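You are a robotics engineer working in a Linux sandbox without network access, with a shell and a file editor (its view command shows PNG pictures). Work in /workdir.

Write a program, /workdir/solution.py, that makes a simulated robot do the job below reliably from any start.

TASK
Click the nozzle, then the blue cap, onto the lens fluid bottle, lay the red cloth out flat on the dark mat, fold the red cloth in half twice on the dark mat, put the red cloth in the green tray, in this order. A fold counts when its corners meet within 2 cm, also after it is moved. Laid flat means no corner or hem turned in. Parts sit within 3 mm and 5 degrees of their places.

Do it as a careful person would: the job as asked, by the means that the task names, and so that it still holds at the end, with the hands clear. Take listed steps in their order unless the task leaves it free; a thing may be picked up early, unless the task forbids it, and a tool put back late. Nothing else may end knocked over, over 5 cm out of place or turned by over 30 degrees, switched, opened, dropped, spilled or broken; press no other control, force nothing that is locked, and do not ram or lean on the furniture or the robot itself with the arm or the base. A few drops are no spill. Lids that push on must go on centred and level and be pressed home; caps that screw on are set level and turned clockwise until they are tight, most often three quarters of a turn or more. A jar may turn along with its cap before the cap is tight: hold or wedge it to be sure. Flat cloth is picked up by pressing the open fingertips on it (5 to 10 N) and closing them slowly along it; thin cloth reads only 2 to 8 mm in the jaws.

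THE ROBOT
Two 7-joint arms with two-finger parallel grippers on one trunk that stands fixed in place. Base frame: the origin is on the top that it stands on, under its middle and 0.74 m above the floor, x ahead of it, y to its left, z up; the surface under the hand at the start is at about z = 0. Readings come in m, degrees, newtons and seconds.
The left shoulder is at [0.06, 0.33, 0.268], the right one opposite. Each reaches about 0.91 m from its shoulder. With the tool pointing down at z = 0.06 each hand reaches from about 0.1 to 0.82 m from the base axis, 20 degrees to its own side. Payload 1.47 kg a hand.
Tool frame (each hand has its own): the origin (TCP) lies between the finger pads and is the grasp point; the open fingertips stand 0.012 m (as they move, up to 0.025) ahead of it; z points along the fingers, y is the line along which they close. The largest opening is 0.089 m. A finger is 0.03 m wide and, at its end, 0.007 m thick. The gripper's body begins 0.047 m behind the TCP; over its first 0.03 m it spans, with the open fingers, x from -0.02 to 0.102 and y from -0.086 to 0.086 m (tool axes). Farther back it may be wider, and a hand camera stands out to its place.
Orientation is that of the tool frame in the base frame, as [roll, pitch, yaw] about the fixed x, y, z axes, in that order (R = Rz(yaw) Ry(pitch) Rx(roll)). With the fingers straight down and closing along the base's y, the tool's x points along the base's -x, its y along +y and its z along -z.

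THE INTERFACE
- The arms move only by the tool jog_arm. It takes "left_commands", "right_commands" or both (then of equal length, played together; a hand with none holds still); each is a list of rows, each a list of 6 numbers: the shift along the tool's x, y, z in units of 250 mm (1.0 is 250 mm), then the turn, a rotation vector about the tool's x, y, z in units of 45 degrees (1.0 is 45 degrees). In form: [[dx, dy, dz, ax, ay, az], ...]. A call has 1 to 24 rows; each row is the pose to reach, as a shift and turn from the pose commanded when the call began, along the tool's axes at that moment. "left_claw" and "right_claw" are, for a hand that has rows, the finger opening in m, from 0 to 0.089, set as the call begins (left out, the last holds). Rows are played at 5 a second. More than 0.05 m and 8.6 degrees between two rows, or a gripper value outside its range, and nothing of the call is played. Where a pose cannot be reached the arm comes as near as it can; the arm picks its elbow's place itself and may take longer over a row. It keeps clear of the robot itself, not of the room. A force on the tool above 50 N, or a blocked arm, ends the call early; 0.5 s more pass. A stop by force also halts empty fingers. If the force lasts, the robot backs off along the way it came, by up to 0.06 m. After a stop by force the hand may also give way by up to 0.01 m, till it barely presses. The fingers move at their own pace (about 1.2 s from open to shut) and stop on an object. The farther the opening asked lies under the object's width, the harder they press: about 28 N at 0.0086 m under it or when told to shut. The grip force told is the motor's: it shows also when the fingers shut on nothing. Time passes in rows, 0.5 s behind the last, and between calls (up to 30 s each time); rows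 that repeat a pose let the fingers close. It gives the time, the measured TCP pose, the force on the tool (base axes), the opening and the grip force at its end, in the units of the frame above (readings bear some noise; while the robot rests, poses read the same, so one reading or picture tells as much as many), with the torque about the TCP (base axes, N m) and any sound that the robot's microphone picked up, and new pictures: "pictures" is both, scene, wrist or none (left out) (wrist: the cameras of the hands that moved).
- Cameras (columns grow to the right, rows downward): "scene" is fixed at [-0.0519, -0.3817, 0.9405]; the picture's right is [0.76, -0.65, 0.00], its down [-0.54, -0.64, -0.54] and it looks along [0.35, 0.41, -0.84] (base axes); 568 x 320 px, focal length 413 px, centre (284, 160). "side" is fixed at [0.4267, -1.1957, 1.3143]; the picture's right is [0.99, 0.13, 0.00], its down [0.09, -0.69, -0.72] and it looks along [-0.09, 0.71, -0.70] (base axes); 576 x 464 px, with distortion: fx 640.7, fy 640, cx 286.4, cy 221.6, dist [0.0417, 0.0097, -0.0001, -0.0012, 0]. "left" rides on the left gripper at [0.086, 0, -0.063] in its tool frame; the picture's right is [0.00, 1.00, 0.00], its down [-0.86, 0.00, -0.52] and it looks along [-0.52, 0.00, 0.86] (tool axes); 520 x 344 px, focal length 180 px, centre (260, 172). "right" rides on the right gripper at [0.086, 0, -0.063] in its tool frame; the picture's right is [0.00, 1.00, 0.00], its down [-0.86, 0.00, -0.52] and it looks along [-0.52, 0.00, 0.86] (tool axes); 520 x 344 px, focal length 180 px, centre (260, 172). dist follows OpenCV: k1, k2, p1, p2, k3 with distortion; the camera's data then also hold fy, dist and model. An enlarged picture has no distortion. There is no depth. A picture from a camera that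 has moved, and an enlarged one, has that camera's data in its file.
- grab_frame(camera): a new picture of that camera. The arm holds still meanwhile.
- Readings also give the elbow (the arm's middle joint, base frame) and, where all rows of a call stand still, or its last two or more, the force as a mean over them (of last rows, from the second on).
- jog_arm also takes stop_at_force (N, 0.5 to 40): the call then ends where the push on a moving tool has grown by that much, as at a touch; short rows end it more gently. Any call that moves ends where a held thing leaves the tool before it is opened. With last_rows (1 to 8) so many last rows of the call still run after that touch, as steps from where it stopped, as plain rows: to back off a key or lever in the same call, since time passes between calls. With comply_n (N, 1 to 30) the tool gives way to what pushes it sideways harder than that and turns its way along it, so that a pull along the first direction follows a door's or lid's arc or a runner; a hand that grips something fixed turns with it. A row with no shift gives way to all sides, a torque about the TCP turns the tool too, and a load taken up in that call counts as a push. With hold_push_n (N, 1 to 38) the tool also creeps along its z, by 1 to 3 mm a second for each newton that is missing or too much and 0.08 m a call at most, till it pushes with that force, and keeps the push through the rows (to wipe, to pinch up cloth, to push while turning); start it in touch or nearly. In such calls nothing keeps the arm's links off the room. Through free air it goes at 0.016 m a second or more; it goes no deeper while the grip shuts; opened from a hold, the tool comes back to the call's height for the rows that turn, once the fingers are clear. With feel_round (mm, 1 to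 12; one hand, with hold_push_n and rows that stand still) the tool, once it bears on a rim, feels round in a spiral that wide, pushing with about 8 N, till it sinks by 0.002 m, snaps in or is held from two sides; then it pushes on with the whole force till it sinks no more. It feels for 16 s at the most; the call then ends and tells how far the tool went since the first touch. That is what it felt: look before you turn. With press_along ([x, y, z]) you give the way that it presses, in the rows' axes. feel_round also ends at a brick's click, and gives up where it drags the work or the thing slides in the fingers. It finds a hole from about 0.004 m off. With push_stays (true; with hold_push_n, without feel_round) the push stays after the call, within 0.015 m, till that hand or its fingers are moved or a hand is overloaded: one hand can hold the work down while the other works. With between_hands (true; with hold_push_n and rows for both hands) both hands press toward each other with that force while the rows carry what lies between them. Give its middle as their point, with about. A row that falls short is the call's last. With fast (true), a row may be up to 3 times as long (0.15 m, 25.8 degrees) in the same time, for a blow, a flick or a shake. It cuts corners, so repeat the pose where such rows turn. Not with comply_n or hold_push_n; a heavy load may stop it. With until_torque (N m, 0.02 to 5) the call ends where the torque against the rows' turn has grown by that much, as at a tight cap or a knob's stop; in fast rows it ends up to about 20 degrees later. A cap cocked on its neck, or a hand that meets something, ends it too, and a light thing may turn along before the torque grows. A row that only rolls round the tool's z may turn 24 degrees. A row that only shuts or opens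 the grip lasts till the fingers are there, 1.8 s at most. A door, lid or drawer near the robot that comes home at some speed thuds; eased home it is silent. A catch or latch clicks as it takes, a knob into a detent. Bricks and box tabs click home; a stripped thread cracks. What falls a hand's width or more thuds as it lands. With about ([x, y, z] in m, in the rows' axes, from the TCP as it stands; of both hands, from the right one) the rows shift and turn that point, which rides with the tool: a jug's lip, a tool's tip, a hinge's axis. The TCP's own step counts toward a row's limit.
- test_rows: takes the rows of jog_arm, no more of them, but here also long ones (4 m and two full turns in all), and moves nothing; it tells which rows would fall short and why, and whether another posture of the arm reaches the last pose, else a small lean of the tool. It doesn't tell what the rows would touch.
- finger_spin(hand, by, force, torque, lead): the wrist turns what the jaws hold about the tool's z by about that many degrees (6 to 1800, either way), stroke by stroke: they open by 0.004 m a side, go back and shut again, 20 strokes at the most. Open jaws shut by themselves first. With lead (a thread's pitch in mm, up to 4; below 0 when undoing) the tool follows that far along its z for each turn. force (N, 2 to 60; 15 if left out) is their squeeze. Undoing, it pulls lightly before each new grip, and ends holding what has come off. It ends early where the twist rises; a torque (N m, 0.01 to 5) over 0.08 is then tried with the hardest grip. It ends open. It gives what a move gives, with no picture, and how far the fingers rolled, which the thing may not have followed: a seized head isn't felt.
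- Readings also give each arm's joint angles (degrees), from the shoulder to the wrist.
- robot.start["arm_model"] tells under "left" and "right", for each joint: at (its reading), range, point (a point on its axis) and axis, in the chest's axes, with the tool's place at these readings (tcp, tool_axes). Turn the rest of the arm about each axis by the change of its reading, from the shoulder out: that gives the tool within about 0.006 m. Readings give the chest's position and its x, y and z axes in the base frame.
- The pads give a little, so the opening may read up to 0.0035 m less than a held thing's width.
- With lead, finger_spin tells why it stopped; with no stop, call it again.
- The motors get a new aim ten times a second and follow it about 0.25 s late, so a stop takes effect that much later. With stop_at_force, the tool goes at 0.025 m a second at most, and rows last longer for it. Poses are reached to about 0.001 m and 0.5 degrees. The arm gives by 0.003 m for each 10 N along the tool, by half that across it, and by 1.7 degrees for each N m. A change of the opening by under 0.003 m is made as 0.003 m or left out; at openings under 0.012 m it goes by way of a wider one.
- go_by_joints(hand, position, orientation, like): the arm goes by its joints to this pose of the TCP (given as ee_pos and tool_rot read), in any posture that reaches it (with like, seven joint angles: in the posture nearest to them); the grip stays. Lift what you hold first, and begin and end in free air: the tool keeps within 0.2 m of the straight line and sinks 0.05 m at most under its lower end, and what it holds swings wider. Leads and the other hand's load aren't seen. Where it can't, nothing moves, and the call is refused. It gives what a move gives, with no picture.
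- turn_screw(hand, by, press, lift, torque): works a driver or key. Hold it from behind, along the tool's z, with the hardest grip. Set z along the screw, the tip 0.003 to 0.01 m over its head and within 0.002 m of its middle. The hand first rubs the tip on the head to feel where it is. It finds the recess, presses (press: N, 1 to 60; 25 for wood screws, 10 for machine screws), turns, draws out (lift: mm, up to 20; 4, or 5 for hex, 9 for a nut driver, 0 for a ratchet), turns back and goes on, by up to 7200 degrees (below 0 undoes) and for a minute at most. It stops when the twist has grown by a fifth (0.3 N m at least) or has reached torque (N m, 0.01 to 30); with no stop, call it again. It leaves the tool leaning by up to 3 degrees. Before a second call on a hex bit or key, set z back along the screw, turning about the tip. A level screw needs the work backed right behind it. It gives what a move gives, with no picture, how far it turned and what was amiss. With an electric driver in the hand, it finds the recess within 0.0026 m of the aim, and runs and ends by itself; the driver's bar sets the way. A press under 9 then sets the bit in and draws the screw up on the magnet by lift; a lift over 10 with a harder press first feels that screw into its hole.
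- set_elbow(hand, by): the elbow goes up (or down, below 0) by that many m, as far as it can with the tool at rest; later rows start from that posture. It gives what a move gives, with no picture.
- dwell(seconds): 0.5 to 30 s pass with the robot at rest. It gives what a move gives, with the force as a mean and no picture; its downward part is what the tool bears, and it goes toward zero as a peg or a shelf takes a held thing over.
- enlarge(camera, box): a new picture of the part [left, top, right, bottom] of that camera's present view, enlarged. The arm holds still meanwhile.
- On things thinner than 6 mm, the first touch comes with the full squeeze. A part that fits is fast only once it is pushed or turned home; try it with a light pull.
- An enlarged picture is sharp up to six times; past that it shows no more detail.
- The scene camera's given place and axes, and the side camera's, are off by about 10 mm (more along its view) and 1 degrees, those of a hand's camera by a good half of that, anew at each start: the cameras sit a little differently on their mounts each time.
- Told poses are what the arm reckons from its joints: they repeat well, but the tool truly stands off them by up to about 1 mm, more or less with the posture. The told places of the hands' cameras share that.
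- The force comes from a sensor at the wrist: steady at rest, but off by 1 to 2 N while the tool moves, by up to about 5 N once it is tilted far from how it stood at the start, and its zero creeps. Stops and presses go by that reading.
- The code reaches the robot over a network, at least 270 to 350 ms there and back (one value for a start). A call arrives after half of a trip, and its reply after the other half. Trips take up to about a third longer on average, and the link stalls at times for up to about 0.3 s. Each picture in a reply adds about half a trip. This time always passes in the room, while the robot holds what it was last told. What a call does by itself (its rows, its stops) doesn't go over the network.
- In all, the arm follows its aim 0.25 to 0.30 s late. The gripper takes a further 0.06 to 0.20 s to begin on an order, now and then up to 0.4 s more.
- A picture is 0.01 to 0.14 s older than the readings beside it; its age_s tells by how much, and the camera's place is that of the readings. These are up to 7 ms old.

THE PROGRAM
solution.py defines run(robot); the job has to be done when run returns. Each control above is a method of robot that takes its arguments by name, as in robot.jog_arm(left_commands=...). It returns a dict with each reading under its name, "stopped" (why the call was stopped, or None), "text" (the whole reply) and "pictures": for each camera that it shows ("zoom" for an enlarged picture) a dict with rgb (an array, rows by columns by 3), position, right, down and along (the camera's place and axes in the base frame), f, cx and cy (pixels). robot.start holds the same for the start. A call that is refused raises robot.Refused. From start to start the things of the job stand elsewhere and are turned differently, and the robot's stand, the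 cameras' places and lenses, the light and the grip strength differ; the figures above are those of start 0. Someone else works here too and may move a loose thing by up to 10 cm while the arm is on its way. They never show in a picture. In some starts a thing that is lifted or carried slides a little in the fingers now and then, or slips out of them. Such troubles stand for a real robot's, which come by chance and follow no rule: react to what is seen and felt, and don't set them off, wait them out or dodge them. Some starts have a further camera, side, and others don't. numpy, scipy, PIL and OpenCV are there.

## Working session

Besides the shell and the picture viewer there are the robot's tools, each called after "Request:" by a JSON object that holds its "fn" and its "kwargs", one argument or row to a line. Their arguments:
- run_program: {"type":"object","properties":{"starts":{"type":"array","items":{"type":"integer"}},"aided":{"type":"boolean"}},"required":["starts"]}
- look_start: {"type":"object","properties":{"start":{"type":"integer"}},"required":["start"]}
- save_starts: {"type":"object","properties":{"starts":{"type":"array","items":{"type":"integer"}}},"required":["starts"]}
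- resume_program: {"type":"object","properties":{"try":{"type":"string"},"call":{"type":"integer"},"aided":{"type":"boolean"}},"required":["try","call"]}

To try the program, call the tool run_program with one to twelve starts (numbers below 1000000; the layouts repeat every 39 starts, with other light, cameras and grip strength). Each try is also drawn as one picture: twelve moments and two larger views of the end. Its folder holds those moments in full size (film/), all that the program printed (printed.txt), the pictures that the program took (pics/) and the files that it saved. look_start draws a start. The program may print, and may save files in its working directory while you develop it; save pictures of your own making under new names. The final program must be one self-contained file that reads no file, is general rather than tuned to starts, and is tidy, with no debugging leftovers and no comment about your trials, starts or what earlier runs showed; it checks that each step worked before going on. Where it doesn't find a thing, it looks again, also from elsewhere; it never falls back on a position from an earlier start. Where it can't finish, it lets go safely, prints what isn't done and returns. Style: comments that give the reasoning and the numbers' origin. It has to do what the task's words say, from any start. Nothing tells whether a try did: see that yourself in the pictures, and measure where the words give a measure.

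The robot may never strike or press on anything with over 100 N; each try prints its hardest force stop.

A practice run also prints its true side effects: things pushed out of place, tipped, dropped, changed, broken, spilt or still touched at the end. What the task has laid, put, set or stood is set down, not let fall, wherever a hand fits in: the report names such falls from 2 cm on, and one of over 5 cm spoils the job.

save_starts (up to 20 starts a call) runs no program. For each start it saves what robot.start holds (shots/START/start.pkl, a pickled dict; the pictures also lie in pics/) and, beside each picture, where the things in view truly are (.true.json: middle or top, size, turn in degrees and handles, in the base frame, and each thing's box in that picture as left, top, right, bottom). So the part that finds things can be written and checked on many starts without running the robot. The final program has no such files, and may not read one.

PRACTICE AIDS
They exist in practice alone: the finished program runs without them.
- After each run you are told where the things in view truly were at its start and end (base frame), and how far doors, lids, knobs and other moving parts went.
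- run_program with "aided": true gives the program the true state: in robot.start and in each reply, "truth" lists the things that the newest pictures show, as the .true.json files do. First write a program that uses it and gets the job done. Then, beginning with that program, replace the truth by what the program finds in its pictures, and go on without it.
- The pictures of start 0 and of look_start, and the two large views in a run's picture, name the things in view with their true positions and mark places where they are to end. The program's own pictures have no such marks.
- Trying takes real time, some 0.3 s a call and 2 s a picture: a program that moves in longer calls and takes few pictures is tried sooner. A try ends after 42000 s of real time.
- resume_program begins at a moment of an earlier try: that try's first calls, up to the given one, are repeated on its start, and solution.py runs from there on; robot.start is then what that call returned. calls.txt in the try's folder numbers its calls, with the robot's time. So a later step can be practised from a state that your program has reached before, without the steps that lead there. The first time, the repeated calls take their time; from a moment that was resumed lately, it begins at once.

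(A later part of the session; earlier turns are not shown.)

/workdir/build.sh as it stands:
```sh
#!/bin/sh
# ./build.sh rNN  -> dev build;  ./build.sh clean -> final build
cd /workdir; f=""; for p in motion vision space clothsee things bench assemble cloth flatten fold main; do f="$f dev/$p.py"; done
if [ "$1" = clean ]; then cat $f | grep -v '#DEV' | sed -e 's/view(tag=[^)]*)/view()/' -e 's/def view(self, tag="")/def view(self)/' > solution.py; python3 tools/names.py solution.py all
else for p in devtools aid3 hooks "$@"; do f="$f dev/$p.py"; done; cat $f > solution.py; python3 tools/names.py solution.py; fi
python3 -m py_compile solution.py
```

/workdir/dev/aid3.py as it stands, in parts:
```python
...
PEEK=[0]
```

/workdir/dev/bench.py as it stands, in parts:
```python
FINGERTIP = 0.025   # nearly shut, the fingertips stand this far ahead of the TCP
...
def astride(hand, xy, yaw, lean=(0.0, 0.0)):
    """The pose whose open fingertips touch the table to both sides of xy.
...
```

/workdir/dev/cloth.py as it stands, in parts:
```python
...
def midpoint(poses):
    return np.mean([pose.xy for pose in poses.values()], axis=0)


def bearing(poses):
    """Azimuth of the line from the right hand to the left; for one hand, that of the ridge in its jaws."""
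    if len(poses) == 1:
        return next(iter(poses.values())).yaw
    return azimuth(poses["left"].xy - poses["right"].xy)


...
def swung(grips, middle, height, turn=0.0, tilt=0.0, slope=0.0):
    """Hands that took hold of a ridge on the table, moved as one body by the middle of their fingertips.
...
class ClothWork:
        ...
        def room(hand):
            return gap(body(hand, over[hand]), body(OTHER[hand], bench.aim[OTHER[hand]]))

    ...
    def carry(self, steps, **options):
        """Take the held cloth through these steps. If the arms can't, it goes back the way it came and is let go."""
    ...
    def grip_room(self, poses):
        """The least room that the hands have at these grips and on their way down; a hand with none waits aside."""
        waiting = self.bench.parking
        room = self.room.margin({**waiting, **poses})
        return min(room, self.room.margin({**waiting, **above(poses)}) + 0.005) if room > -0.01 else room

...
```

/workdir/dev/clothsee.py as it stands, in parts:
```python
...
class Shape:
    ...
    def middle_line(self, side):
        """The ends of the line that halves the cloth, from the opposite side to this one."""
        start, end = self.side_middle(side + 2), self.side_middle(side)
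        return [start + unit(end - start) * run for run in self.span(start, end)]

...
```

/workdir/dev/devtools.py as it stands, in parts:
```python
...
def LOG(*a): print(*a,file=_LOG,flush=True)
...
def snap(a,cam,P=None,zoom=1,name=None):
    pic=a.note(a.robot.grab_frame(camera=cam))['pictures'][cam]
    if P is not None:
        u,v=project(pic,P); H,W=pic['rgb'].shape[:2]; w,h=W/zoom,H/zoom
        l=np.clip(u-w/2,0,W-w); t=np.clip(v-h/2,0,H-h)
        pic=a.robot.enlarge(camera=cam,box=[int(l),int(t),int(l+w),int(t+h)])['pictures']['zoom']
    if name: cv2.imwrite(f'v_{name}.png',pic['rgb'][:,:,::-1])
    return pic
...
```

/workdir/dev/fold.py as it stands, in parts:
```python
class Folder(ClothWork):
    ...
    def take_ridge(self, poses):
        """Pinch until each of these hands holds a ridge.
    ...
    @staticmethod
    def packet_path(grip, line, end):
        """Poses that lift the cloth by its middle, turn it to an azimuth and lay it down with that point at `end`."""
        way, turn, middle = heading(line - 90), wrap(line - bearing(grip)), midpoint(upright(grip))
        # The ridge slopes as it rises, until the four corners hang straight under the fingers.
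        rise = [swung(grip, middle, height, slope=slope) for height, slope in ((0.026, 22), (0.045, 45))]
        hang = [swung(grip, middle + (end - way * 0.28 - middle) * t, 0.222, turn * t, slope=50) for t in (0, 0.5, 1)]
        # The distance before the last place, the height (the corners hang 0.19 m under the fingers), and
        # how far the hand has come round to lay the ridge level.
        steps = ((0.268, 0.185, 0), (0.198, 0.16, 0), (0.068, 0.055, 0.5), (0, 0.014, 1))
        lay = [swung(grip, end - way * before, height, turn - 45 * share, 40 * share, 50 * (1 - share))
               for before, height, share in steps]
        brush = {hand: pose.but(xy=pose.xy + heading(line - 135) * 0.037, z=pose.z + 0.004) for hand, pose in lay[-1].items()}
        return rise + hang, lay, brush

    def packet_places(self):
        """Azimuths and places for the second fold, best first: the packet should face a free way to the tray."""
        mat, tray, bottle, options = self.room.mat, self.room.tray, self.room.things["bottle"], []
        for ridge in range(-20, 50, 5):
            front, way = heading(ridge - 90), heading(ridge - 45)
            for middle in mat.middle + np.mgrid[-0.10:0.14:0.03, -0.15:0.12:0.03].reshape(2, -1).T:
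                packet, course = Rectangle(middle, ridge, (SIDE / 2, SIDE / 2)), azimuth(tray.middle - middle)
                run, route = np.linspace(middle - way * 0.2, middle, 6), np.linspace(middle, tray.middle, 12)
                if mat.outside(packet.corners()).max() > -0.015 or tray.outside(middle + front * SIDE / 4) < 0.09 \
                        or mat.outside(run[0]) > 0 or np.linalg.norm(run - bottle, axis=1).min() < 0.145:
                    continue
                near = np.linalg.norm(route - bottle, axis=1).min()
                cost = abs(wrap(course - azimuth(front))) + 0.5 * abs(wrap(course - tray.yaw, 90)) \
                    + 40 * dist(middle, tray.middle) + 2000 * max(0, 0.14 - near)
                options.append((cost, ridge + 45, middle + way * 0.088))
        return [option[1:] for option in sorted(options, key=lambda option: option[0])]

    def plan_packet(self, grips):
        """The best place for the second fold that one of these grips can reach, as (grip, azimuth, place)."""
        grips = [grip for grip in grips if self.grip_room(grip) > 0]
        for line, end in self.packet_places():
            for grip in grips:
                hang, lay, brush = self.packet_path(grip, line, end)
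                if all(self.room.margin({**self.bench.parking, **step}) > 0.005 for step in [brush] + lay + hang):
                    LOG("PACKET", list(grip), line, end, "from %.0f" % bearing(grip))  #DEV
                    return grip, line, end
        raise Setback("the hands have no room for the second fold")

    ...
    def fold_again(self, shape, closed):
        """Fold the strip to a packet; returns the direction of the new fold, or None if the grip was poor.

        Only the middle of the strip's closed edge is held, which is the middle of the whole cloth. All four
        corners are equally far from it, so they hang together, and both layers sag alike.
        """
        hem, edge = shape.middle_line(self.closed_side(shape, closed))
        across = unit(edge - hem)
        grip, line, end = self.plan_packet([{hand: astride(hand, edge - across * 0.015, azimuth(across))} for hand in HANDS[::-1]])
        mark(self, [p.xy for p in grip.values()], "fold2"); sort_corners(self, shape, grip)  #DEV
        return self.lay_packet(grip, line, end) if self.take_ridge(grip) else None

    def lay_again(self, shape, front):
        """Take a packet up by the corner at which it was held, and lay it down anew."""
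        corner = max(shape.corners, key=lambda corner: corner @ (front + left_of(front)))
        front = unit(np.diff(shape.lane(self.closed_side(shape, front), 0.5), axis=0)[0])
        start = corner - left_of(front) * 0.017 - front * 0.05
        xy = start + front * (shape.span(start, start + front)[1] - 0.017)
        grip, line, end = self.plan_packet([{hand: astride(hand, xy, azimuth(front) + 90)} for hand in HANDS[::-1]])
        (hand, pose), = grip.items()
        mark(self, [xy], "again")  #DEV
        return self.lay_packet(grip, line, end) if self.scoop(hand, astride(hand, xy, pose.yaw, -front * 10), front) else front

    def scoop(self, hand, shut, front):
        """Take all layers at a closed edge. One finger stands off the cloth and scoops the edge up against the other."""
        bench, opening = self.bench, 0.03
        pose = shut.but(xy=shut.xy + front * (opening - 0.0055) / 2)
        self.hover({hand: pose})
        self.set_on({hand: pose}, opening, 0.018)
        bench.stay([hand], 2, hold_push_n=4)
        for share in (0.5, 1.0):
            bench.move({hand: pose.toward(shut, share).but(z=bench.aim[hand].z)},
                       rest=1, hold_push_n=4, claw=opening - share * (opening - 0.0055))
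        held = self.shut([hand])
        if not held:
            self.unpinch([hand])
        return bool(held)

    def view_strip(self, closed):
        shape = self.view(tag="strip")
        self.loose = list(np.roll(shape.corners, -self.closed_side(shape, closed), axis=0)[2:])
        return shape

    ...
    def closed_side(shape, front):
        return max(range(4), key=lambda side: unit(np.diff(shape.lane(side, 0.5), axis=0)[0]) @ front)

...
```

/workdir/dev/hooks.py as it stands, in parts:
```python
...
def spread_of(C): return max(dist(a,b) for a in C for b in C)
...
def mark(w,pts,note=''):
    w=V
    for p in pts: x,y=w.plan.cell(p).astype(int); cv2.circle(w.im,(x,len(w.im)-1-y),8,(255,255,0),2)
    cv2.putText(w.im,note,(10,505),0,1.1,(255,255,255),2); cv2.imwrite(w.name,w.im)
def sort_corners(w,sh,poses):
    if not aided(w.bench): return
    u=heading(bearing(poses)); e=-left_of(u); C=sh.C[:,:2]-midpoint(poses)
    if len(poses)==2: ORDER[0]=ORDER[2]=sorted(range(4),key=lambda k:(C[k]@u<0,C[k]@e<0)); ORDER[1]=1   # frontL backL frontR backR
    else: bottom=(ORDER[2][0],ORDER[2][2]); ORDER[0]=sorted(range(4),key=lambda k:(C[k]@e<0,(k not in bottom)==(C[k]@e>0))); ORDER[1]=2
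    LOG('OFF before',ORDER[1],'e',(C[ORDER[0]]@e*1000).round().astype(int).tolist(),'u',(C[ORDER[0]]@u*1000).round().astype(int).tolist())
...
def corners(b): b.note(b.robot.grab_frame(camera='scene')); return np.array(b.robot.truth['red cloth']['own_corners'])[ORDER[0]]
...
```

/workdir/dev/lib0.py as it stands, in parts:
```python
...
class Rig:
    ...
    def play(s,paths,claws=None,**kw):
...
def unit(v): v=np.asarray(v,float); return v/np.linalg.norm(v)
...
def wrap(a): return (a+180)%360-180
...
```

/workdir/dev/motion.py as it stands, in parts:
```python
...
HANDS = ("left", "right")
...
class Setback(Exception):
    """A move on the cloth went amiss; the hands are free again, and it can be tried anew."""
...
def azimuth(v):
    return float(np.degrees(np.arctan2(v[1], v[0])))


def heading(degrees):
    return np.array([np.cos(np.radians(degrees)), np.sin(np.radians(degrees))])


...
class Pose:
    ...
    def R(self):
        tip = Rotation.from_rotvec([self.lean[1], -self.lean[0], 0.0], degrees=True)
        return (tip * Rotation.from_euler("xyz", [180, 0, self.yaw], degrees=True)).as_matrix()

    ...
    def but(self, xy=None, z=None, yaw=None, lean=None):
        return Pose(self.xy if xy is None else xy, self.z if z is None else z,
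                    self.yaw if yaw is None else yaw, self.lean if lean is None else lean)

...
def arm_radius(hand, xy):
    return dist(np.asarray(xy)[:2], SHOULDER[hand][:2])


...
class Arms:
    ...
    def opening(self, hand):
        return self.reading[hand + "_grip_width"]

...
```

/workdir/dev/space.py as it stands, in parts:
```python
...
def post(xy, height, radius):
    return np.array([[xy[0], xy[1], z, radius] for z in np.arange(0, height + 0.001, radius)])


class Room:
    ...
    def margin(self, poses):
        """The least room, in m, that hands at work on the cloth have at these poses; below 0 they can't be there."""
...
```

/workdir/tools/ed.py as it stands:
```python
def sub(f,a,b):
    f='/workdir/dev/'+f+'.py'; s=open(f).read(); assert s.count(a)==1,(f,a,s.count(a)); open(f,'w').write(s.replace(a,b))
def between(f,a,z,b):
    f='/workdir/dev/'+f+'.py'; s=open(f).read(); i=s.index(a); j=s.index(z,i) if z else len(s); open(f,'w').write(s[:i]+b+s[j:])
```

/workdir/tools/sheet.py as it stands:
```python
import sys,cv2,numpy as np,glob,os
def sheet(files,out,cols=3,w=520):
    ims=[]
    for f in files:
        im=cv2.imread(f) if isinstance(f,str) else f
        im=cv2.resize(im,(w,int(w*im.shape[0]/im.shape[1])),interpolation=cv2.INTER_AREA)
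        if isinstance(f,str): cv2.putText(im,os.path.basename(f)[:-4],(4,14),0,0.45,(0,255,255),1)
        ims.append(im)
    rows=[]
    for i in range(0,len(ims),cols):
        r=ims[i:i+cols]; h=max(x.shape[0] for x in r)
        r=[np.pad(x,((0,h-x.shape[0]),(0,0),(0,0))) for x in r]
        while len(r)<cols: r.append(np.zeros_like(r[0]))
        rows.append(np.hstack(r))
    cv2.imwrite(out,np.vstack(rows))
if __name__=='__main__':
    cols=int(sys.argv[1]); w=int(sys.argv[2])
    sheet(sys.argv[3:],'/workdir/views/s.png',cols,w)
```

Request:
{"fn": "resume_program", "kwargs": {
  "try": "051_start10",
  "call": 119,
  "aided": true
}}

```text
start 10: the program ran to its end; ended at 285 s after 24 calls; force stops 0; side effects: none; picture: runs/077_start10/film.png
truly, at the start (base frame, m): lens fluid bottle middle [0.244, -0.098, 0.037], turned -67.0 degrees; white dropper nozzle middle [0.056, -0.167, 0.014], turned -65.0 degrees; blue dropper cap middle [0.172, -0.03, 0.01], turned 47.0 degrees; red cloth middle [0.238, -0.243, 0.017], its own corners [[0.153, -0.178, 0.005], [0.189, -0.248, 0.001], [0.229, -0.37, 0.001], [0.372, -0.255, 0.001]], 31% lying open; dark mat top [0.355, 0.23, 0.0], turned 90.0 degrees; cloth tray top [0.526, -0.136, 0.004], turned -94.0 degrees; pegged wooden platter middle [0.255, -0.57, 0.019], turned -90.0 degrees; iron carousel foot middle [0.265, -0.825, 0.042], turned -90.0 degrees; red spindle knob middle [0.07, -0.665, 0.01], turned 90.0 degrees; grey lens cup middle [0.07, -0.755, 0.011], turned 90.0 degrees; brass collar middle [0.07, -0.585, 0.004], turned 90.0 degrees; green tray middle [0.526, -0.136, 0.011], turned -94.0 degrees; nylon glide ring middle [0.07, -0.495, 0.006], turned 90.0 degrees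; yellow-taped lens middle [0.265, -0.99, 0.024], turned -70.0 degrees; blue-taped lens middle [0.165, -0.99, 0.029], turned -80.0 degrees
truly, at the end (base frame, m): lens fluid bottle middle [0.244, -0.098, 0.037], turned -67.0 degrees; white dropper nozzle middle [0.056, -0.167, 0.014], turned -65.0 degrees; blue dropper cap middle [0.172, -0.03, 0.01], turned 47.0 degrees; red cloth middle [0.393, 0.211, 0.013], its own corners [[0.414, 0.191, 0.001], [0.409, 0.203, 0.001], [0.336, 0.305, 0.003], [0.416, 0.184, 0.001]], 21% lying open; dark mat top [0.355, 0.23, 0.0], turned 90.0 degrees; cloth tray top [0.526, -0.136, 0.004], turned -94.0 degrees; folded green t-shirt middle [0.255, 0.601, 0.03], turned -89.0 degrees; folded orange t-shirt middle [0.261, 0.606, 0.01], turned -91.0 degrees; small yellow t-shirt middle [0.539, 0.62, 0.035], its own corners (two of the hem, then the upper outer ends) [[0.441, 0.598, 0.002], [0.531, 0.584, 0.001], [0.61, 0.549, 0.001], [0.504, 0.718, 0.001]], the middle of its top edge [0.636, 0.659, 0.008], 23% lying open; green tray middle [0.526, -0.136, 0.011], turned -94.0 degrees
n=1,tray=1
BUG
t285
```

```bash
cd /workdir && grep -E '^(ST|OFF|STAGE|PINCH|PACKET|CARRY|EXC)' runs/077_start10/log.txt; python3 tools/sheet.py 3 400 runs/077_start10/v_*packet.jpg
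```

```text
PACKET ['right'] 60 [0.5112 0.2755] from 37
OFF before 2 e [149, 142, -148, -144] u [-129, -132, -130, -129]
PINCH [('right', 0.0027, 28.3)]
EXC Traceback (most recent call last):[ WARN:0@0.015] global loadsave.cpp:275 findDecoder imread_('runs/077_start10/v_*packet.jpg'): can't open/read file: check file path/integrity
Traceback (most recent call last):
  File "/workdir/tools/sheet.py", line 18, in <module>
    sheet(sys.argv[3:],'/workdir/views/s.png',cols,w)
    ~~~~~^^^^^^^^^^^^^^^^^^^^^^^^^^^^^^^^^^^^^^^^^^^^
  File "/workdir/tools/sheet.py", line 6, in sheet
    im=cv2.resize(im,(w,int(w*im.shape[0]/im.shape[1])),interpolation=cv2.INTER_AREA)
                              ^^^^^^^^
AttributeError: 'NoneType' object has no attribute 'shape'
```

View /workdir/views/s.png

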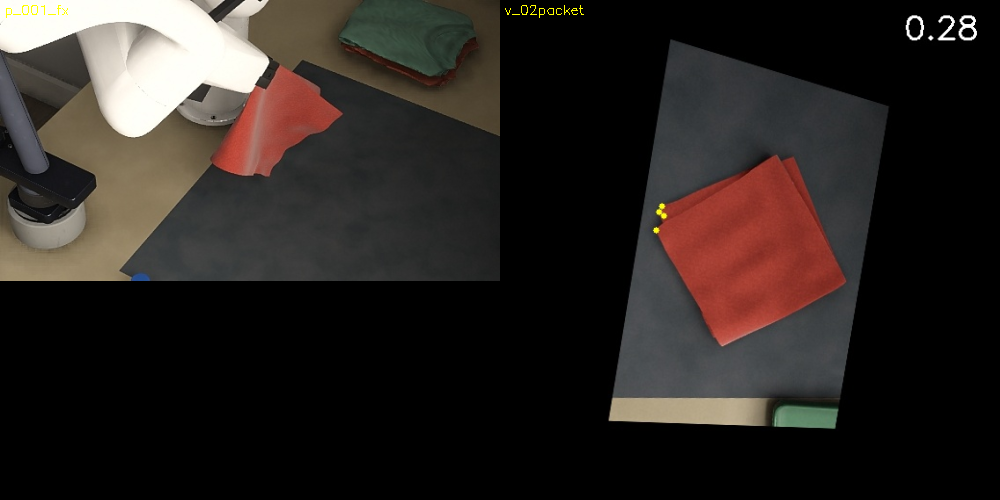

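```bash
cd /workdir && tail -32 runs/077_start10/log.txt | cut -c1-420
```

```text
  #10 jog_arm t253.1 real17 {'hold_push_n': 7} | r n3 [0.4207, 0.1901, 0.0252] F[-1.5, -1.1, 6.8] w0.0433 g0.8 J[54, 45, 1, 85, -1, 49, 19] 
  #11 jog_arm t254.3 real20 {'hold_push_n': 7, 'right_claw': 0.0305} | r n2 [0.4213, 0.1895, 0.0265] F[-0.7, -0.6, 8.1] w0.0308 g1.2 J[54, 46, 1, 85, -1, 50, 19] 
  #12 jog_arm t256.2 real25 {'hold_push_n': 7, 'right_claw': 0.018} | r n2 [0.4196, 0.1888, 0.0268] F[-0.2, 0.4, 7.7] w0.0167 g0.4 J[54, 45, 1, 86, -1, 49, 19] 
  #13 jog_arm t258.1 real31 {'hold_push_n': 7, 'right_claw': 0.0055} | r n2 [0.4199, 0.1882, 0.0263] F[-0.2, -1.0, 7.8] w0.0027 g18.6 J[54, 45, 1, 86, -1, 49, 19] 
  #14 jog_arm t260.0 real37 {'right_claw': 0.0} | r n1 [0.4195, 0.1884, 0.0263] F[-0.6, -0.3, 6.8] w0.0027 g27.7 J[54, 45, 1, 86, -1, 49, 20] 
  #15 jog_arm t261.3 real41 {} | r n2 [0.4185, 0.1862, 0.0411] F[-0.4, 0.1, 0.0] w0.0027 g28.3 J[54, 43, 1, 86, -1, 51, 20] 
PINCH [('right', 0.0027, 28.3)]
  #16 jog_arm t267.0 real61 {} | r n24 [0.3533, 0.2565, 0.238] F[-0.5, -0.4, 0.3] w0.0027 g27.6 J[115, 24, -55, 119, -13, 0, 39] 
  #17 jog_arm t270.2 real76 {} | r n12 [0.2687, 0.3831, 0.2379] F[-0.6, -0.6, -0.1] w0.0027 g27.5 J[92, 32, -22, 97, -25, 6, 43] right hand out of reach, approached as far as the arm can: row 9 (row 9: the arm would meet the other arm; short by 0.019 m and 2.0 degrees)
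  #18 jog_arm t276.1 real106 {} | r n24 [0.417, 0.1865, 0.0501] F[-0.6, -0.3, 0.1] w0.0027 g27.8 J[43, 39, 16, 96, -19, 41, 32] 
  #19 jog_arm t277.1 real112 {} | r n1 [0.419, 0.1881, 0.0508] F[-0.3, -0.6, 0.0] w0.0027 g27.8 J[42, 44, 18, 85, -15, 53, 28] 
  #20 jog_arm t278.2 real118 {} | r n1 [0.4201, 0.1892, 0.0349] F[-1.9, -1.2, 7.4] w0.0027 g27.5 J[42, 46, 17, 85, -16, 51, 28] 
  #21 jog_arm t279.5 real125 {'hold_push_n': 5} | r n2 [0.4201, 0.1886, 0.0353] F[-1.4, -0.3, 5.2] w0.0027 g27.7 J[42, 46, 17, 85, -16, 51, 28] 
  #22 jog_arm t281.8 real139 {'hold_push_n': 5, 'right_claw': 0.055} | r n3 [0.4194, 0.1877, 0.0307] F[-0.4, -0.9, 2.6] w0.0543 g0.1 J[42, 46, 17, 86, -16, 51, 28] 
  #23 jog_arm t283.1 real145 {} | r n2 [0.4186, 0.1878, 0.0697] F[-0.6, -0.5, -0.4] w0.0543 g0.0 J[42, 42, 18, 85, -15, 55, 28] 
  #24 jog_arm t284.6 real146 {'right_claw': 0.089} | r n3 [0.4182, 0.1884, 0.1996] F[-0.4, 0.0, -0.3] w0.0885 g0.1 J[42, 35, 20, 76, -12, 72, 25] 
EXC Traceback (most recent call last):
  File "solution.py", line 2605, in run
    try: experiment(fo,closed,spec)
         ~~~~~~~~~~^^^^^^^^^^^^^^^^
  File "solution.py", line 2584, in experiment
    front=fo.fold_again(shape,closed); shape=fo.view_packet(front); result(fo,shape,'packet')
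  File "solution.py", line 2225, in fold_again
    return self.lay_packet(grip, line, end) if self.take_ridge(grip) else None
           ~~~~~~~~~~~~~~~^^^^^^^^^^^^^^^^^
  File "solution.py", line 2204, in lay_packet
    self.carry(hang, speed=0.1, turn=25, rest=3)
    ~~~~~~~~~~^^^^^^^^^^^^^^^^^^^^^^^^^^^^^^^^^^
  File "solution.py", line 1509, in carry
    raise Setback("the arms could not go all the way with the cloth")
<run_path>.Setback: the arms could not go all the way with the cloth
```

```bash
cd /workdir && cat tools/dry3.py; grep -E '#(1[6-9]|2[0-9]) ' runs/076_start10/log.txt | cut -c1-200
```

```text
import sys
exec(open('/workdir/tools/dry.py').read().split("if __name__")[0])
Dry.force=lambda s,h:np.zeros(3)
Dry.opening=lambda s,h:0.002
seen=set()
for f in sorted(sum((glob.glob('/workdir/runs/%s*/data.pkl'%r) for r in sys.argv[1].split(',')),[]),reverse=True):
    st=int(f.split('start')[1].split('/')[0]); row=[]; prev=None
    if st in seen: continue
    F=[float(l.split()[1]) for l in open(f.replace('data.pkl','log.txt')) if l.startswith('FOLD1')]
    for d in pickle.load(open(f,'rb')):
        if 'mid' not in d: continue
        if d['tag']=='strip' and prev['tag']=='flat':
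          seen.add(st)
          for x in (prev,d):
            b=Dry(st); sh=find_cloth(Picture(x['pic'],x['mount']),b.room.mat,x['mid'],0.26); fo=Folder(b); out.clear(); t0=time.time()
            try: r=fo.fold_once(sh) if x is prev else fo.fold_again(sh,heading(F[0]-90))
            except Setback as e: row.append(str(e))
            row+=[re.sub(r'\s+',' ',l)[:60] for l in out if l.startswith(('REGRIP',))]+['t'+l.split()[-1] for l in out if l.startswith(('FOLD1','PACKET'))]+['(%d)'%(b.worst*1000),'%.0fs'%(time.time()-t0)]
            if b.worst<-0.006: row.append(str(b.at).replace('array',''))
          print(f[14:17],st,*row,flush=True); break
        prev=d
  #16 jog_arm t270.4 real84 {} | r n21 [0.4039, 0.177, 0.2411] F[-0.9, -0.2, -0.2] w0.0034 g6.9 J[126, 22, -73, 129, -13, -3, 40] 
  #18 jog_arm t274.9 real99 {} | r n15 [0.2107, 0.1833, 0.2302] F[-0.6, -0.4, -0.1] w0.003 g7.6 J[161, 16, -102, 139, -67, -20, 71] 
  #22 jog_arm t281.8 real132 {} | r n22 [0.4864, 0.0925, 0.0343] F[-0.7, -0.5, 0.1] w0.003 g6.9 J[42, 80, -43, 44, -95, -82, 155] 
  #24 jog_arm t287.4 real152 {} | r n21 [0.3801, 0.1226, 0.2415] F[-0.5, -0.3, -0.2] w0.003 g6.6 J[100, 18, -69, 124, -88, -40, 75] 
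  #25 jog_arm t292.4 real172 {} | r n20 [0.2208, 0.1803, 0.2267] F[-0.6, -0.4, 0.3] w0.003 g7.1 J[63, 13, -15, 134, -72, -47, 85] 
  #27 jog_arm t297.6 real196 {} | r n19 [0.4868, 0.0925, 0.0335] F[-0.5, -0.8, -0.1] w0.003 g7.0 J[38, 77, -30, 44, -107, -77, 156] 
  #29 jog_arm t303.2 real223 {} | r n21 [0.38, 0.123, 0.2416] F[-0.7, -0.5, -0.3] w0.003 g6.4 J[58, 8, -22, 124, -96, -28, 76] 
```

```bash
cd /workdir && cat > /tmp/e.py <<'EOF'
exec(open('/workdir/tools/ed.py').read())
sub('fold','def packet_path(grip, line, end):','def packet_path(grip, line, end, tilt):')
sub('fold','turn - 45 * share, 40 * share,','turn - 45 * share, tilt * share,')
sub('fold','''                options.append((cost, ridge + 45, middle + way * 0.088))
''','''                options += [(cost - tilt, ridge + 45, middle + way * 0.088, tilt) for tilt in (35, 20)]
''')
sub('fold','"""Azimuths and places for the second fold, best first','"""Azimuths, places and tilts for the second fold, best first')
between('fold','    def plan_packet(self','        self.carry(hang, speed=0.1, turn=25, rest=3)','''    def plan_packet(self, grip):
        """The best azimuth, place and tilt for the second fold that this grip can reach."""
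        for plan in self.packet_places() if self.grip_room(grip) > 0 else []:
            hang, lay, brush = self.packet_path(grip, *plan)
            # The hanging cloth reaches 0.11 m to either side of the fingers, and must pass the arm's post.
            if arm_radius("left", hang[-1]["left"].xy) > 0.22 \\
                    and all(self.room.margin({**self.bench.parking, **step}) > 0.005 for step in [brush] + lay + hang):
                LOG("PACKET", plan, "from %.0f" % bearing(grip), "turn %.0f" % wrap(azimuth(self.room.tray.middle - plan[1] + heading(plan[0] - 90) * 0.088) - plan[0] + 135))  #DEV
                return plan
        raise Setback("the hand has no room for the second fold")

    def lay_packet(self, grip, line, end, tilt):
        """Hang the cloth from the hand that holds its middle and lay it down; returns the direction of the new fold."""
        bench, way = self.bench, heading(line - 90)
        hang, lay, brush = self.packet_path(grip, line, end, tilt)
''')
sub('fold','''        grip, line, end = self.plan_packet([{hand: astride(hand, edge - across * 0.015, azimuth(across))} for hand in HANDS[::-1]])
''','''        grip = {"left": astride("left", edge - across * 0.015, azimuth(across))}
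        plan = self.plan_packet(grip)
''')
sub('fold','self.lay_packet(grip, line, end) if self.take_ridge','self.lay_packet(grip, *plan) if self.take_ridge')
between('fold','        grip, line, end = self.plan_packet([{hand: astride(hand, xy','    def scoop(','''        grip = {"left": astride("left", xy, azimuth(front) + 90)}
        plan = self.plan_packet(grip)
        mark(self, [xy], "again")  #DEV
        return self.lay_packet(grip, *plan) if self.scoop("left", astride("left", xy, bearing(grip), -front * 10), front) else front

''')
EOF
python3 /tmp/e.py; ./build.sh r37 res2; sed -i "s/if l.startswith(('REGRIP',))\]+\['t'+l.split()\[-1\] for l in out if l.startswith(('FOLD1','PACKET'))\]/if l.startswith(('PACKET',))]+['t'+l.split()[-1] for l in out if l.startswith(('FOLD1',))]/; s/\[:60\]/[:80]/" tools/dry3.py; timeout 500 python3 tools/dry3.py 075,061,059,051 2>&1 | cut -c1-220
```

```text
Traceback (most recent call last):
  File "/workdir/tools/dry3.py", line 16, in <module>
    try: r=fo.fold_once(sh) if x is prev else fo.fold_again(sh,heading(F[0]-90))
                                              ~~~~~~~~~~~~~^^^^^^^^^^^^^^^^^^^^^
  File "<string>", line 2226, in fold_again
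  File "<string>", line 2205, in lay_packet
  File "<string>", line 2578, in lag
  File "<string>", line 2488, in aided
AttributeError: 'Dry' object has no attribute 'robot'. Did you mean: 'room'?
```

```bash
cd /workdir && sed -n 1,12p tools/dry.py | cut -c1-260; sed -i "s/^seen=set()/seen=set(); lag=lambda *a:None/" tools/dry3.py; timeout 500 python3 tools/dry3.py 075,061,059,051 2>&1 | cut -c1-220
```

```text
import sys,json,glob,time,os,pickle,collections
os.chdir('/tmp'); g={}; exec(open('/workdir/solution.py').read(),g); globals().update(g)
out=[]; g['LOG']=lambda *a:out.append(' '.join(map(str,a)))
for n in ('mark','offsets','sort_corners','keep','peek'): g[n]=lambda *a,**k:None
g['V'].now['bare']=(0.04,0.013,0.004)
class Dry(Bench):
    def __init__(s,start):
        T={}
        for f in glob.glob(f'/workdir/shots/{start%39}/pics/*.true.json'):
            for t in json.load(open(f))['things']: T[t['name']]=t
        r=s.room=Room(); r.mat=Rectangle(T['dark mat']['top'][:2],0,(0.45,0.5)); r.tray=Rectangle(T['green tray']['centre'][:2],T['green tray']['yaw'],(0.222,0.222)); r.things=dict(bottle=np.array(T['lens fluid bottle']['centre'][:2]),cloth=0)
        s.parking={'left':Pose((0.26,max(0.48,r.mat.middle[1]+0.36)),0.28,10),'right':Pose((0.33,-0.27),0.30,0)}; s.aim=dict(s.parking); s.worst=1; s.reading=collections.defaultdict(float)
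Traceback (most recent call last):
  File "/workdir/tools/dry3.py", line 16, in <module>
    try: r=fo.fold_once(sh) if x is prev else fo.fold_again(sh,heading(F[0]-90))
                                              ~~~~~~~~~~~~~^^^^^^^^^^^^^^^^^^^^^
  File "<string>", line 2226, in fold_again
  File "<string>", line 2205, in lay_packet
  File "<string>", line 2578, in lag
  File "<string>", line 2488, in aided
AttributeError: 'Dry' object has no attribute 'robot'. Did you mean: 'room'?
```

```bash
cd /workdir && sed -i "s/'keep','peek')/'keep','peek','lag')/" tools/dry.py; timeout 500 python3 tools/dry3.py 075,061,059,051 2>&1 | cut -c1-220
```

```text
075 8 t35 (13) 0s PACKET (60, array([0.5312, 0.166 ]), 35) from 36 turn 1 (16) 0s
075 7 t35 (8) 0s PACKET (75, array([0.43 , 0.0672]), 35) from 46 turn 0 (10) 0s
075 2 t35 (25) 0s PACKET (60, array([0.5312, 0.086 ]), 35) from 36 turn 1 (16) 0s
075 19 t35 (13) 0s PACKET (70, array([0.5077, 0.0899]), 35) from 35 turn 1 (7) 0s
075 16 t35 (1) 0s PACKET (65, array([0.5348, 0.1328]), 35) from 36 turn 0 (5) 0s
075 15 t35 (9) 0s PACKET (50, array([0.5024, 0.1034]), 35) from 35 turn 2 (12) 0s
075 14 t35 (25) 0s PACKET (55, array([0.5571, 0.2195]), 35) from 35 turn 1 (23) 0s
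075 11 t35 (26) 0s PACKET (65, array([0.5348, 0.1628]), 35) from 38 turn 2 (5) 0s
075 1 t35 (3) 0s PACKET (50, array([0.5024, 0.1134]), 35) from 44 turn 6 (10) 0s
075 0 t35 (13) 0s PACKET (60, array([0.5312, 0.246 ]), 35) from 35 turn 0 (16) 0s
061 4 t35 (23) 0s PACKET (60, array([0.5312, 0.076 ]), 35) from 41 turn 0 (16) 0s
061 30 t35 (13) 0s PACKET (35, array([0.5655, 0.1179]), 35) from 37 turn -2 (16) 0s
061 29 t35 (26) 0s PACKET (50, array([0.5824, 0.1434]), 35) from 37 turn -2 (12) 0s
061 28 t35 (8) 0s PACKET (75, array([0.46 , 0.0872]), 35) from 48 turn -1 (8) 0s
061 27 t35 (-6) 0s {'left': (([0.41, 0.35, 0.11]), -55), 'right': (([0.57, 0.12, 0.11]), 127)} PACKET (90, array([0.433, 0.14 ]), 35) from 43 turn -13 (5) 0s
061 21 t35 (13) 0s PACKET (60, array([0.5312, 0.136 ]), 35) from 38 turn 0 (16) 0s
061 20 t35 (8) 0s PACKET (50, array([0.5024, 0.1134]), 20) from 38 turn 8 (14) 0s
061 13 t35 (2) 0s the hand has no room for the second fold (1000) 1s
061 12 t35 (11) 0s PACKET (50, array([0.5024, 0.1134]), 35) from 45 turn 1 (6) 0s
059 9 t35 (16) 0s PACKET (65, array([0.5348, 0.1728]), 35) from 37 turn 3 (5) 0s
059 5 t35 (19) 0s PACKET (50, array([0.5524, 0.1834]), 35) from 37 turn 2 (8) 0s
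059 17 t35 (0) 0s PACKET (85, array([0.4627, 0.1323]), 20) from 39 turn -11 (19) 0s
051 6 t35 (26) 0s PACKET (60, array([0.5612, 0.156 ]), 35) from 37 turn 0 (16) 0s
051 3 t35 (9) 0s PACKET (60, array([0.5612, 0.226 ]), 35) from 37 turn -1 (16) 0s
051 26 t35 (12) 0s PACKET (60, array([0.5312, 0.106 ]), 35) from 37 turn -1 (14) 0s
051 18 t35 (6) 0s PACKET (60, array([0.5312, 0.106 ]), 35) from 37 turn 1 (13) 0s
051 10 t35 (7) 0s PACKET (90, array([0.433, 0.14 ]), 35) from 37 turn -12 (9) 0s
```

```bash
cd /workdir && echo "n=1,tray=1" > queue.txt
```

```text
(no output)
```

Request:
{"fn": "resume_program", "kwargs": {
  "try": "051_start10",
  "call": 119,
  "aided": true
}}

```text
start 10: the program ran to its end; ended at 377 s after 74 calls; force stops 0; side effects: none; picture: runs/078_start10/film.png
truly, at the start (base frame, m): lens fluid bottle middle [0.244, -0.098, 0.037], turned -67.0 degrees; white dropper nozzle middle [0.056, -0.167, 0.014], turned -65.0 degrees; blue dropper cap middle [0.172, -0.03, 0.01], turned 47.0 degrees; red cloth middle [0.238, -0.243, 0.017], its own corners [[0.153, -0.178, 0.005], [0.189, -0.248, 0.001], [0.229, -0.37, 0.001], [0.372, -0.255, 0.001]], 31% lying open; dark mat top [0.355, 0.23, 0.0], turned 90.0 degrees; cloth tray top [0.526, -0.136, 0.004], turned -94.0 degrees; pegged wooden platter middle [0.255, -0.57, 0.019], turned -90.0 degrees; iron carousel foot middle [0.265, -0.825, 0.042], turned -90.0 degrees; red spindle knob middle [0.07, -0.665, 0.01], turned 90.0 degrees; grey lens cup middle [0.07, -0.755, 0.011], turned 90.0 degrees; brass collar middle [0.07, -0.585, 0.004], turned 90.0 degrees; green tray middle [0.526, -0.136, 0.011], turned -94.0 degrees; nylon glide ring middle [0.07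, -0.495, 0.006], turned 90.0 degrees; yellow-taped lens middle [0.265, -0.99, 0.024], turned -70.0 degrees; blue-taped lens middle [0.165, -0.99, 0.029], turned -80.0 degrees
truly, at the end (base frame, m): lens fluid bottle middle [0.244, -0.098, 0.037], turned -67.0 degrees; white dropper nozzle middle [0.056, -0.167, 0.014], turned -65.0 degrees; blue dropper cap middle [0.172, -0.03, 0.01], turned 47.0 degrees; red cloth middle [0.539, -0.122, 0.007], its own corners [[0.462, -0.058, 0.007], [0.462, -0.063, 0.009], [0.446, -0.092, 0.009], [0.464, -0.066, 0.005]], 28% lying open; dark mat top [0.355, 0.23, 0.0], turned 90.0 degrees; cloth tray top [0.526, -0.136, 0.004], turned -94.0 degrees; folded green t-shirt middle [0.255, 0.601, 0.03], turned -89.0 degrees; folded orange t-shirt middle [0.261, 0.606, 0.01], turned -91.0 degrees; green tray middle [0.526, -0.136, 0.011], turned -94.0 degrees; small yellow t-shirt middle [0.539, 0.62, 0.035], its own corners (two of the hem, then the upper outer ends) [[0.441, 0.598, 0.002], [0.531, 0.584, 0.001], [0.61, 0.549, 0.001], [0.504, 0.718, 0.001]], the middle of its top edge [0.636, 0.659, 0.008], 23% lying open
n=1,tray=1
P29! P19! T38! t376
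```

```bash
cd /workdir && grep -E '^(ST|OFF|STAGE|PINCH|PACKET|CARRY|EXC)' runs/078_start10/log.txt; python3 tools/sheet.py 3 400 runs/078_start10/v_*packet.jpg
```

```text
PACKET (90, array([0.433 , 0.1395]), 35) from 37 turn -12
OFF before 2 e [149, 142, -148, -144] u [-129, -132, -130, -129]
PINCH [('left', 0.0027, 27.7)]
ST hung  way   8  12 -20   0 | u  12  -0 -17   6 | z  -4   1   3  -0 | spread 41 w 27
ST laid  way  -4   6  -1  -1 | u  12  -4 -15   7 | z  -2  -2   3   1 | spread 28 w 23
ST free  way  -4   6  -0  -1 | u  12  -4 -16   7 | z  -2  -2   3   1 | spread 29 w 217
STAGE packet spread 29 False box [161.2 162.5] miss 18.7
PACKET (90, array([0.433 , 0.1395]), 35) from 48 turn -12
PINCH [('left', 0.003, 27.5)]
ST hung  way   5  13 -17  -2 | u   7   2 -12   5 | z  -3  -0   3   1 | spread 33 w 27
ST laid  way  -3   3   1  -0 | u   7   2 -11   3 | z  -1  -3   3   1 | spread 18 w 30
ST free  way  -3   3   1  -0 | u   7   2 -11   3 | z  -1  -3   3   1 | spread 19 w 220
STAGE packet spread 19 False box [157.  157.6] miss 12.6
CARRY room 0.005 lean [17.5228 17.612 ]
OFF c0 2 e [-336, -328, -321, -331] u [78, 78, 67, 77] z [3, 1, 7, 5] top 0.019 spread 19
PINCH [('right', 0.0019, 28.1)]
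OFF c1 2 e [-143, -134, -125, -137] u [-67, -66, -78, -67] z [3, 1, 7, 5] top 0.03 spread 22
OFF c2 2 e [-152, -144, -130, -148] u [-11, -13, -41, -14] z [7, 5, 8, 9] top 0.055 spread 38
OFF c3 2 e [-171, -163, -148, -166] u [-3, -5, -34, -6] z [7, 5, 9, 9] top 0.022 spread 38
STAGE tray spread 38 False box [159.5 168.4] miss 26.8
```

View /workdir/views/s.png

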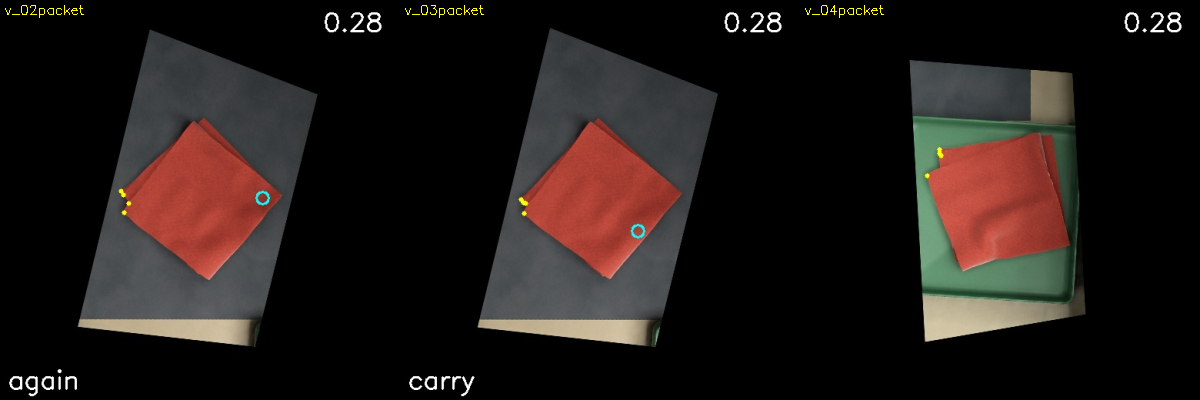

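```bash
cd /workdir
cat > dev/r38.py <<'EOF'
RESUME='051_start10'
def fixed(w,tag,P,cam='scene',zoom=3):
    pic=snap(w.bench,cam,P,zoom); PEEK[0]+=1; cv2.imwrite(f'p_{PEEK[0]:03d}_{tag}.jpg',pic['rgb'][:,:,::-1])
def lag(fo,grip,tag,line):
    b=fo.bench; hand,=grip
    C=corners(b); D=(C-C.mean(axis=0))*1000; f=lambda v:' '.join('%3.0f'%x for x in v); u=D[:,:2]@heading(line); tip=b.aim[hand].p+FINGERTIP*b.aim[hand].R[:,2]; o=1000*(C.mean(axis=0)-tip)
    LOG('ST %-6s way %s | u %s | z %s | OI %3.0f FB %3.0f %3.0f | ptp %2.0f spread %2.0f | at %3.0f %3.0f w %.0f'%(tag,f(D[:,:2]@heading(line-90)),f(u),f(D[:,2]),u[0]+u[3],u[1]-u[2],u[0]-u[3],np.ptp(u),1000*spread_of(C),o[:2]@heading(line),o[2],b.opening(hand)*1e4))
def experiment(fo,closed,s):
    b=fo.bench; shape=fo.view_strip(closed); e=heading(azimuth(closed)-90); hand='left'
    ORDER[2]=sorted(range(4),key=lambda k:((shape.C[k,:2]-shape.middle)@e<0,shape.C[k,2]))
    hem,edge=shape.middle_line(fo.closed_side(shape,closed)); u=unit(edge-hem)
    G={hand:astride(hand,edge-u*s.get('inset',0.015),azimuth(u))}; sort_corners(fo,shape,G); line=bearing(G); at=midpoint(G)
    if not fo.take_ridge(G): return
    S=dict(middle=at+u*s.get('pull',0),height=0.222,turn=0,tilt=0,slope=s.get('slope',50)); now=lambda: swung(G,**S); L=lambda w: lag(fo,G,w,line+S['turn'])
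    fo.carry([swung(G,at+u*d,h,slope=sl) for d,h,sl in s.get('rise',((0,0.026,22),(0,0.045,45)))]+[now()],speed=0.1,turn=25,rest=3); L('up')
    for w in s['do'].split():
        if w=='FX': fixed(fo,'fx',np.array([*S['middle'],0.1]))
        elif w=='FS': fixed(fo,'fs',np.array([*S['middle'],0.1]),'side',4)
        elif w[0] in 'STYH': S[{'S':'slope','T':'tilt','Y':'turn','H':'height'}[w[0]]]=float(w[1:]); fo.carry([now()],turn=35,speed=0.1,rest=3); L(w)
        elif w[0]=='J':
            P=now()[hand]; a=float(w[2:])
            if w[1] in 'sty': k={'s':'slope','t':'tilt','y':'turn'}[w[1]]; Q=[swung(G,**{**S,k:S[k]+x*a/2})[hand] for x in (1,-1)]
            else: d=a/2000*np.array({'z':[0,0,1.],'u':[*heading(line+S['turn']),0],'w':[*heading(line+S['turn']-90),0]}[w[1]]); Q=[P.but(xy=P.p+x*d,z=P.z+x*d[2]) for x in (1,-1)]
            b.play({hand:Q*4+[P]*5},fast=True); L(w)
EOF
./build.sh r38 res2; echo "do='FX S60 S68 FX S50 S35 S50 T30 T-30 T0 Jz40 Jw40 Ju40 Jy24'" > queue.txt
```

```text
(no output)
```

Request:
{"fn": "resume_program", "kwargs": {
  "try": "051_start10",
  "call": 119,
  "aided": true
}}

```text
start 10: the program ran to its end; ended at 309 s after 43 calls; force stops 0; side effects: wrap cloth is still touched; picture: runs/079_start10/film.png
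truly, at the start (base frame, m): lens fluid bottle middle [0.244, -0.098, 0.037], turned -67.0 degrees; white dropper nozzle middle [0.056, -0.167, 0.014], turned -65.0 degrees; blue dropper cap middle [0.172, -0.03, 0.01], turned 47.0 degrees; red cloth middle [0.238, -0.243, 0.017], its own corners [[0.153, -0.178, 0.005], [0.189, -0.248, 0.001], [0.229, -0.37, 0.001], [0.372, -0.255, 0.001]], 31% lying open; dark mat top [0.355, 0.23, 0.0], turned 90.0 degrees; cloth tray top [0.526, -0.136, 0.004], turned -94.0 degrees; pegged wooden platter middle [0.255, -0.57, 0.019], turned -90.0 degrees; iron carousel foot middle [0.265, -0.825, 0.042], turned -90.0 degrees; red spindle knob middle [0.07, -0.665, 0.01], turned 90.0 degrees; grey lens cup middle [0.07, -0.755, 0.011], turned 90.0 degrees; brass collar middle [0.07, -0.585, 0.004], turned 90.0 degrees; green tray middle [0.526, -0.136, 0.011], turned -94.0 degrees; nylon glide ring middle [0.07, -0.495, 0.006], turned 90.0 degrees; yellow-taped lens middle [0.265, -0.99, 0.024], turned -70.0 degrees; blue-taped lens middle [0.165, -0.99, 0.029], turned -80.0 degrees
truly, at the end (base frame, m): lens fluid bottle middle [0.244, -0.098, 0.037], turned -67.0 degrees; white dropper nozzle middle [0.056, -0.167, 0.014], turned -65.0 degrees; blue dropper cap middle [0.172, -0.03, 0.01], turned 47.0 degrees; red cloth middle [0.424, 0.188, 0.13], its own corners [[0.429, 0.199, 0.032], [0.417, 0.201, 0.034], [0.398, 0.208, 0.038], [0.425, 0.186, 0.037]], 11% lying open; dark mat top [0.355, 0.23, 0.0], turned 90.0 degrees; cloth tray top [0.526, -0.136, 0.004], turned -94.0 degrees; green tray middle [0.526, -0.136, 0.011], turned -94.0 degrees; pegged wooden platter middle [0.255, -0.57, 0.019], turned -90.0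 degrees
do='FX S60 S68 FX S50 S35 S50 T30 T-30 T0 Jz40 Jw40 Ju40 Jy24'
t308
```

```bash
cd /workdir && grep -E '^(ST|STAGE|PINCH|PACKET|CARRY|EXC)' runs/079_start10/log.txt; python3 tools/sheet.py 2 560 runs/079_start10/p_*.jpg
```

```text
PINCH [('left', 0.003, 11.0)]
ST up     way   7  17 -21  -2 | u   8   1  -8  -1 | z  -4  -0   3   1 | OI   7 FB   9   8 | ptp 16 spread 39 | at   5 -186 w 30
ST S60    way   9  13 -21  -1 | u   6  -1  -5   0 | z  -4  -0   3   1 | OI   7 FB   4   6 | ptp 12 spread 34 | at  27 -184 w 30
ST S68    way  11   9 -17  -3 | u   3  -5  -1   3 | z  -3   1   1   3 | OI   6 FB  -5   1 | ptp  9 spread 29 | at  41 -180 w 30
ST S50    way   6  17 -20  -3 | u   7   0  -7  -1 | z  -4   1   3   1 | OI   7 FB   8   8 | ptp 15 spread 38 | at   3 -187 w 30
ST S35    way   2  21 -20  -3 | u   5   2 -10   4 | z  -5   1   4  -0 | OI   8 FB  12   1 | ptp 15 spread 43 | at -28 -184 w 30
ST S50    way   5  17 -20  -2 | u   5  -1  -8   4 | z  -4   0   2   0 | OI   9 FB   8   0 | ptp 13 spread 38 | at   7 -186 w 30
ST T30    way   5  17 -22  -0 | u   4  -5  -5   6 | z  -5  -1   6  -1 | OI  10 FB  -1  -2 | ptp 12 spread 40 | at  -2 -186 w 30
ST T-30   way   2  14 -15  -1 | u  11  -0 -13   2 | z  -3   4   0  -1 | OI  13 FB  12   8 | ptp 23 spread 32 | at  -3 -187 w 30
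ST T0     way   4  16 -19  -2 | u  10   0 -13   2 | z  -3   2   1  -1 | OI  12 FB  13   8 | ptp 23 spread 37 | at  10 -188 w 30
ST Jz40   way   5  16 -19  -2 | u  10   1 -12   2 | z  -3   2   2  -0 | OI  12 FB  13   8 | ptp 22 spread 37 | at   9 -188 w 30
ST Jw40   way   6  16 -20  -2 | u  10   1 -13   2 | z  -3   2   2  -1 | OI  11 FB  14   8 | ptp 22 spread 38 | at   9 -187 w 30
ST Ju40   way   8  14 -21  -2 | u   9  -1  -8   1 | z  -4   1   2  -1 | OI  10 FB   7   8 | ptp 17 spread 36 | at   2 -186 w 30
ST Jy24   way   8  14 -20  -2 | u   9  -1 -10   1 | z  -3   2   3  -1 | OI  11 FB   9   8 | ptp 19 spread 36 | at   2 -187 w 30
```

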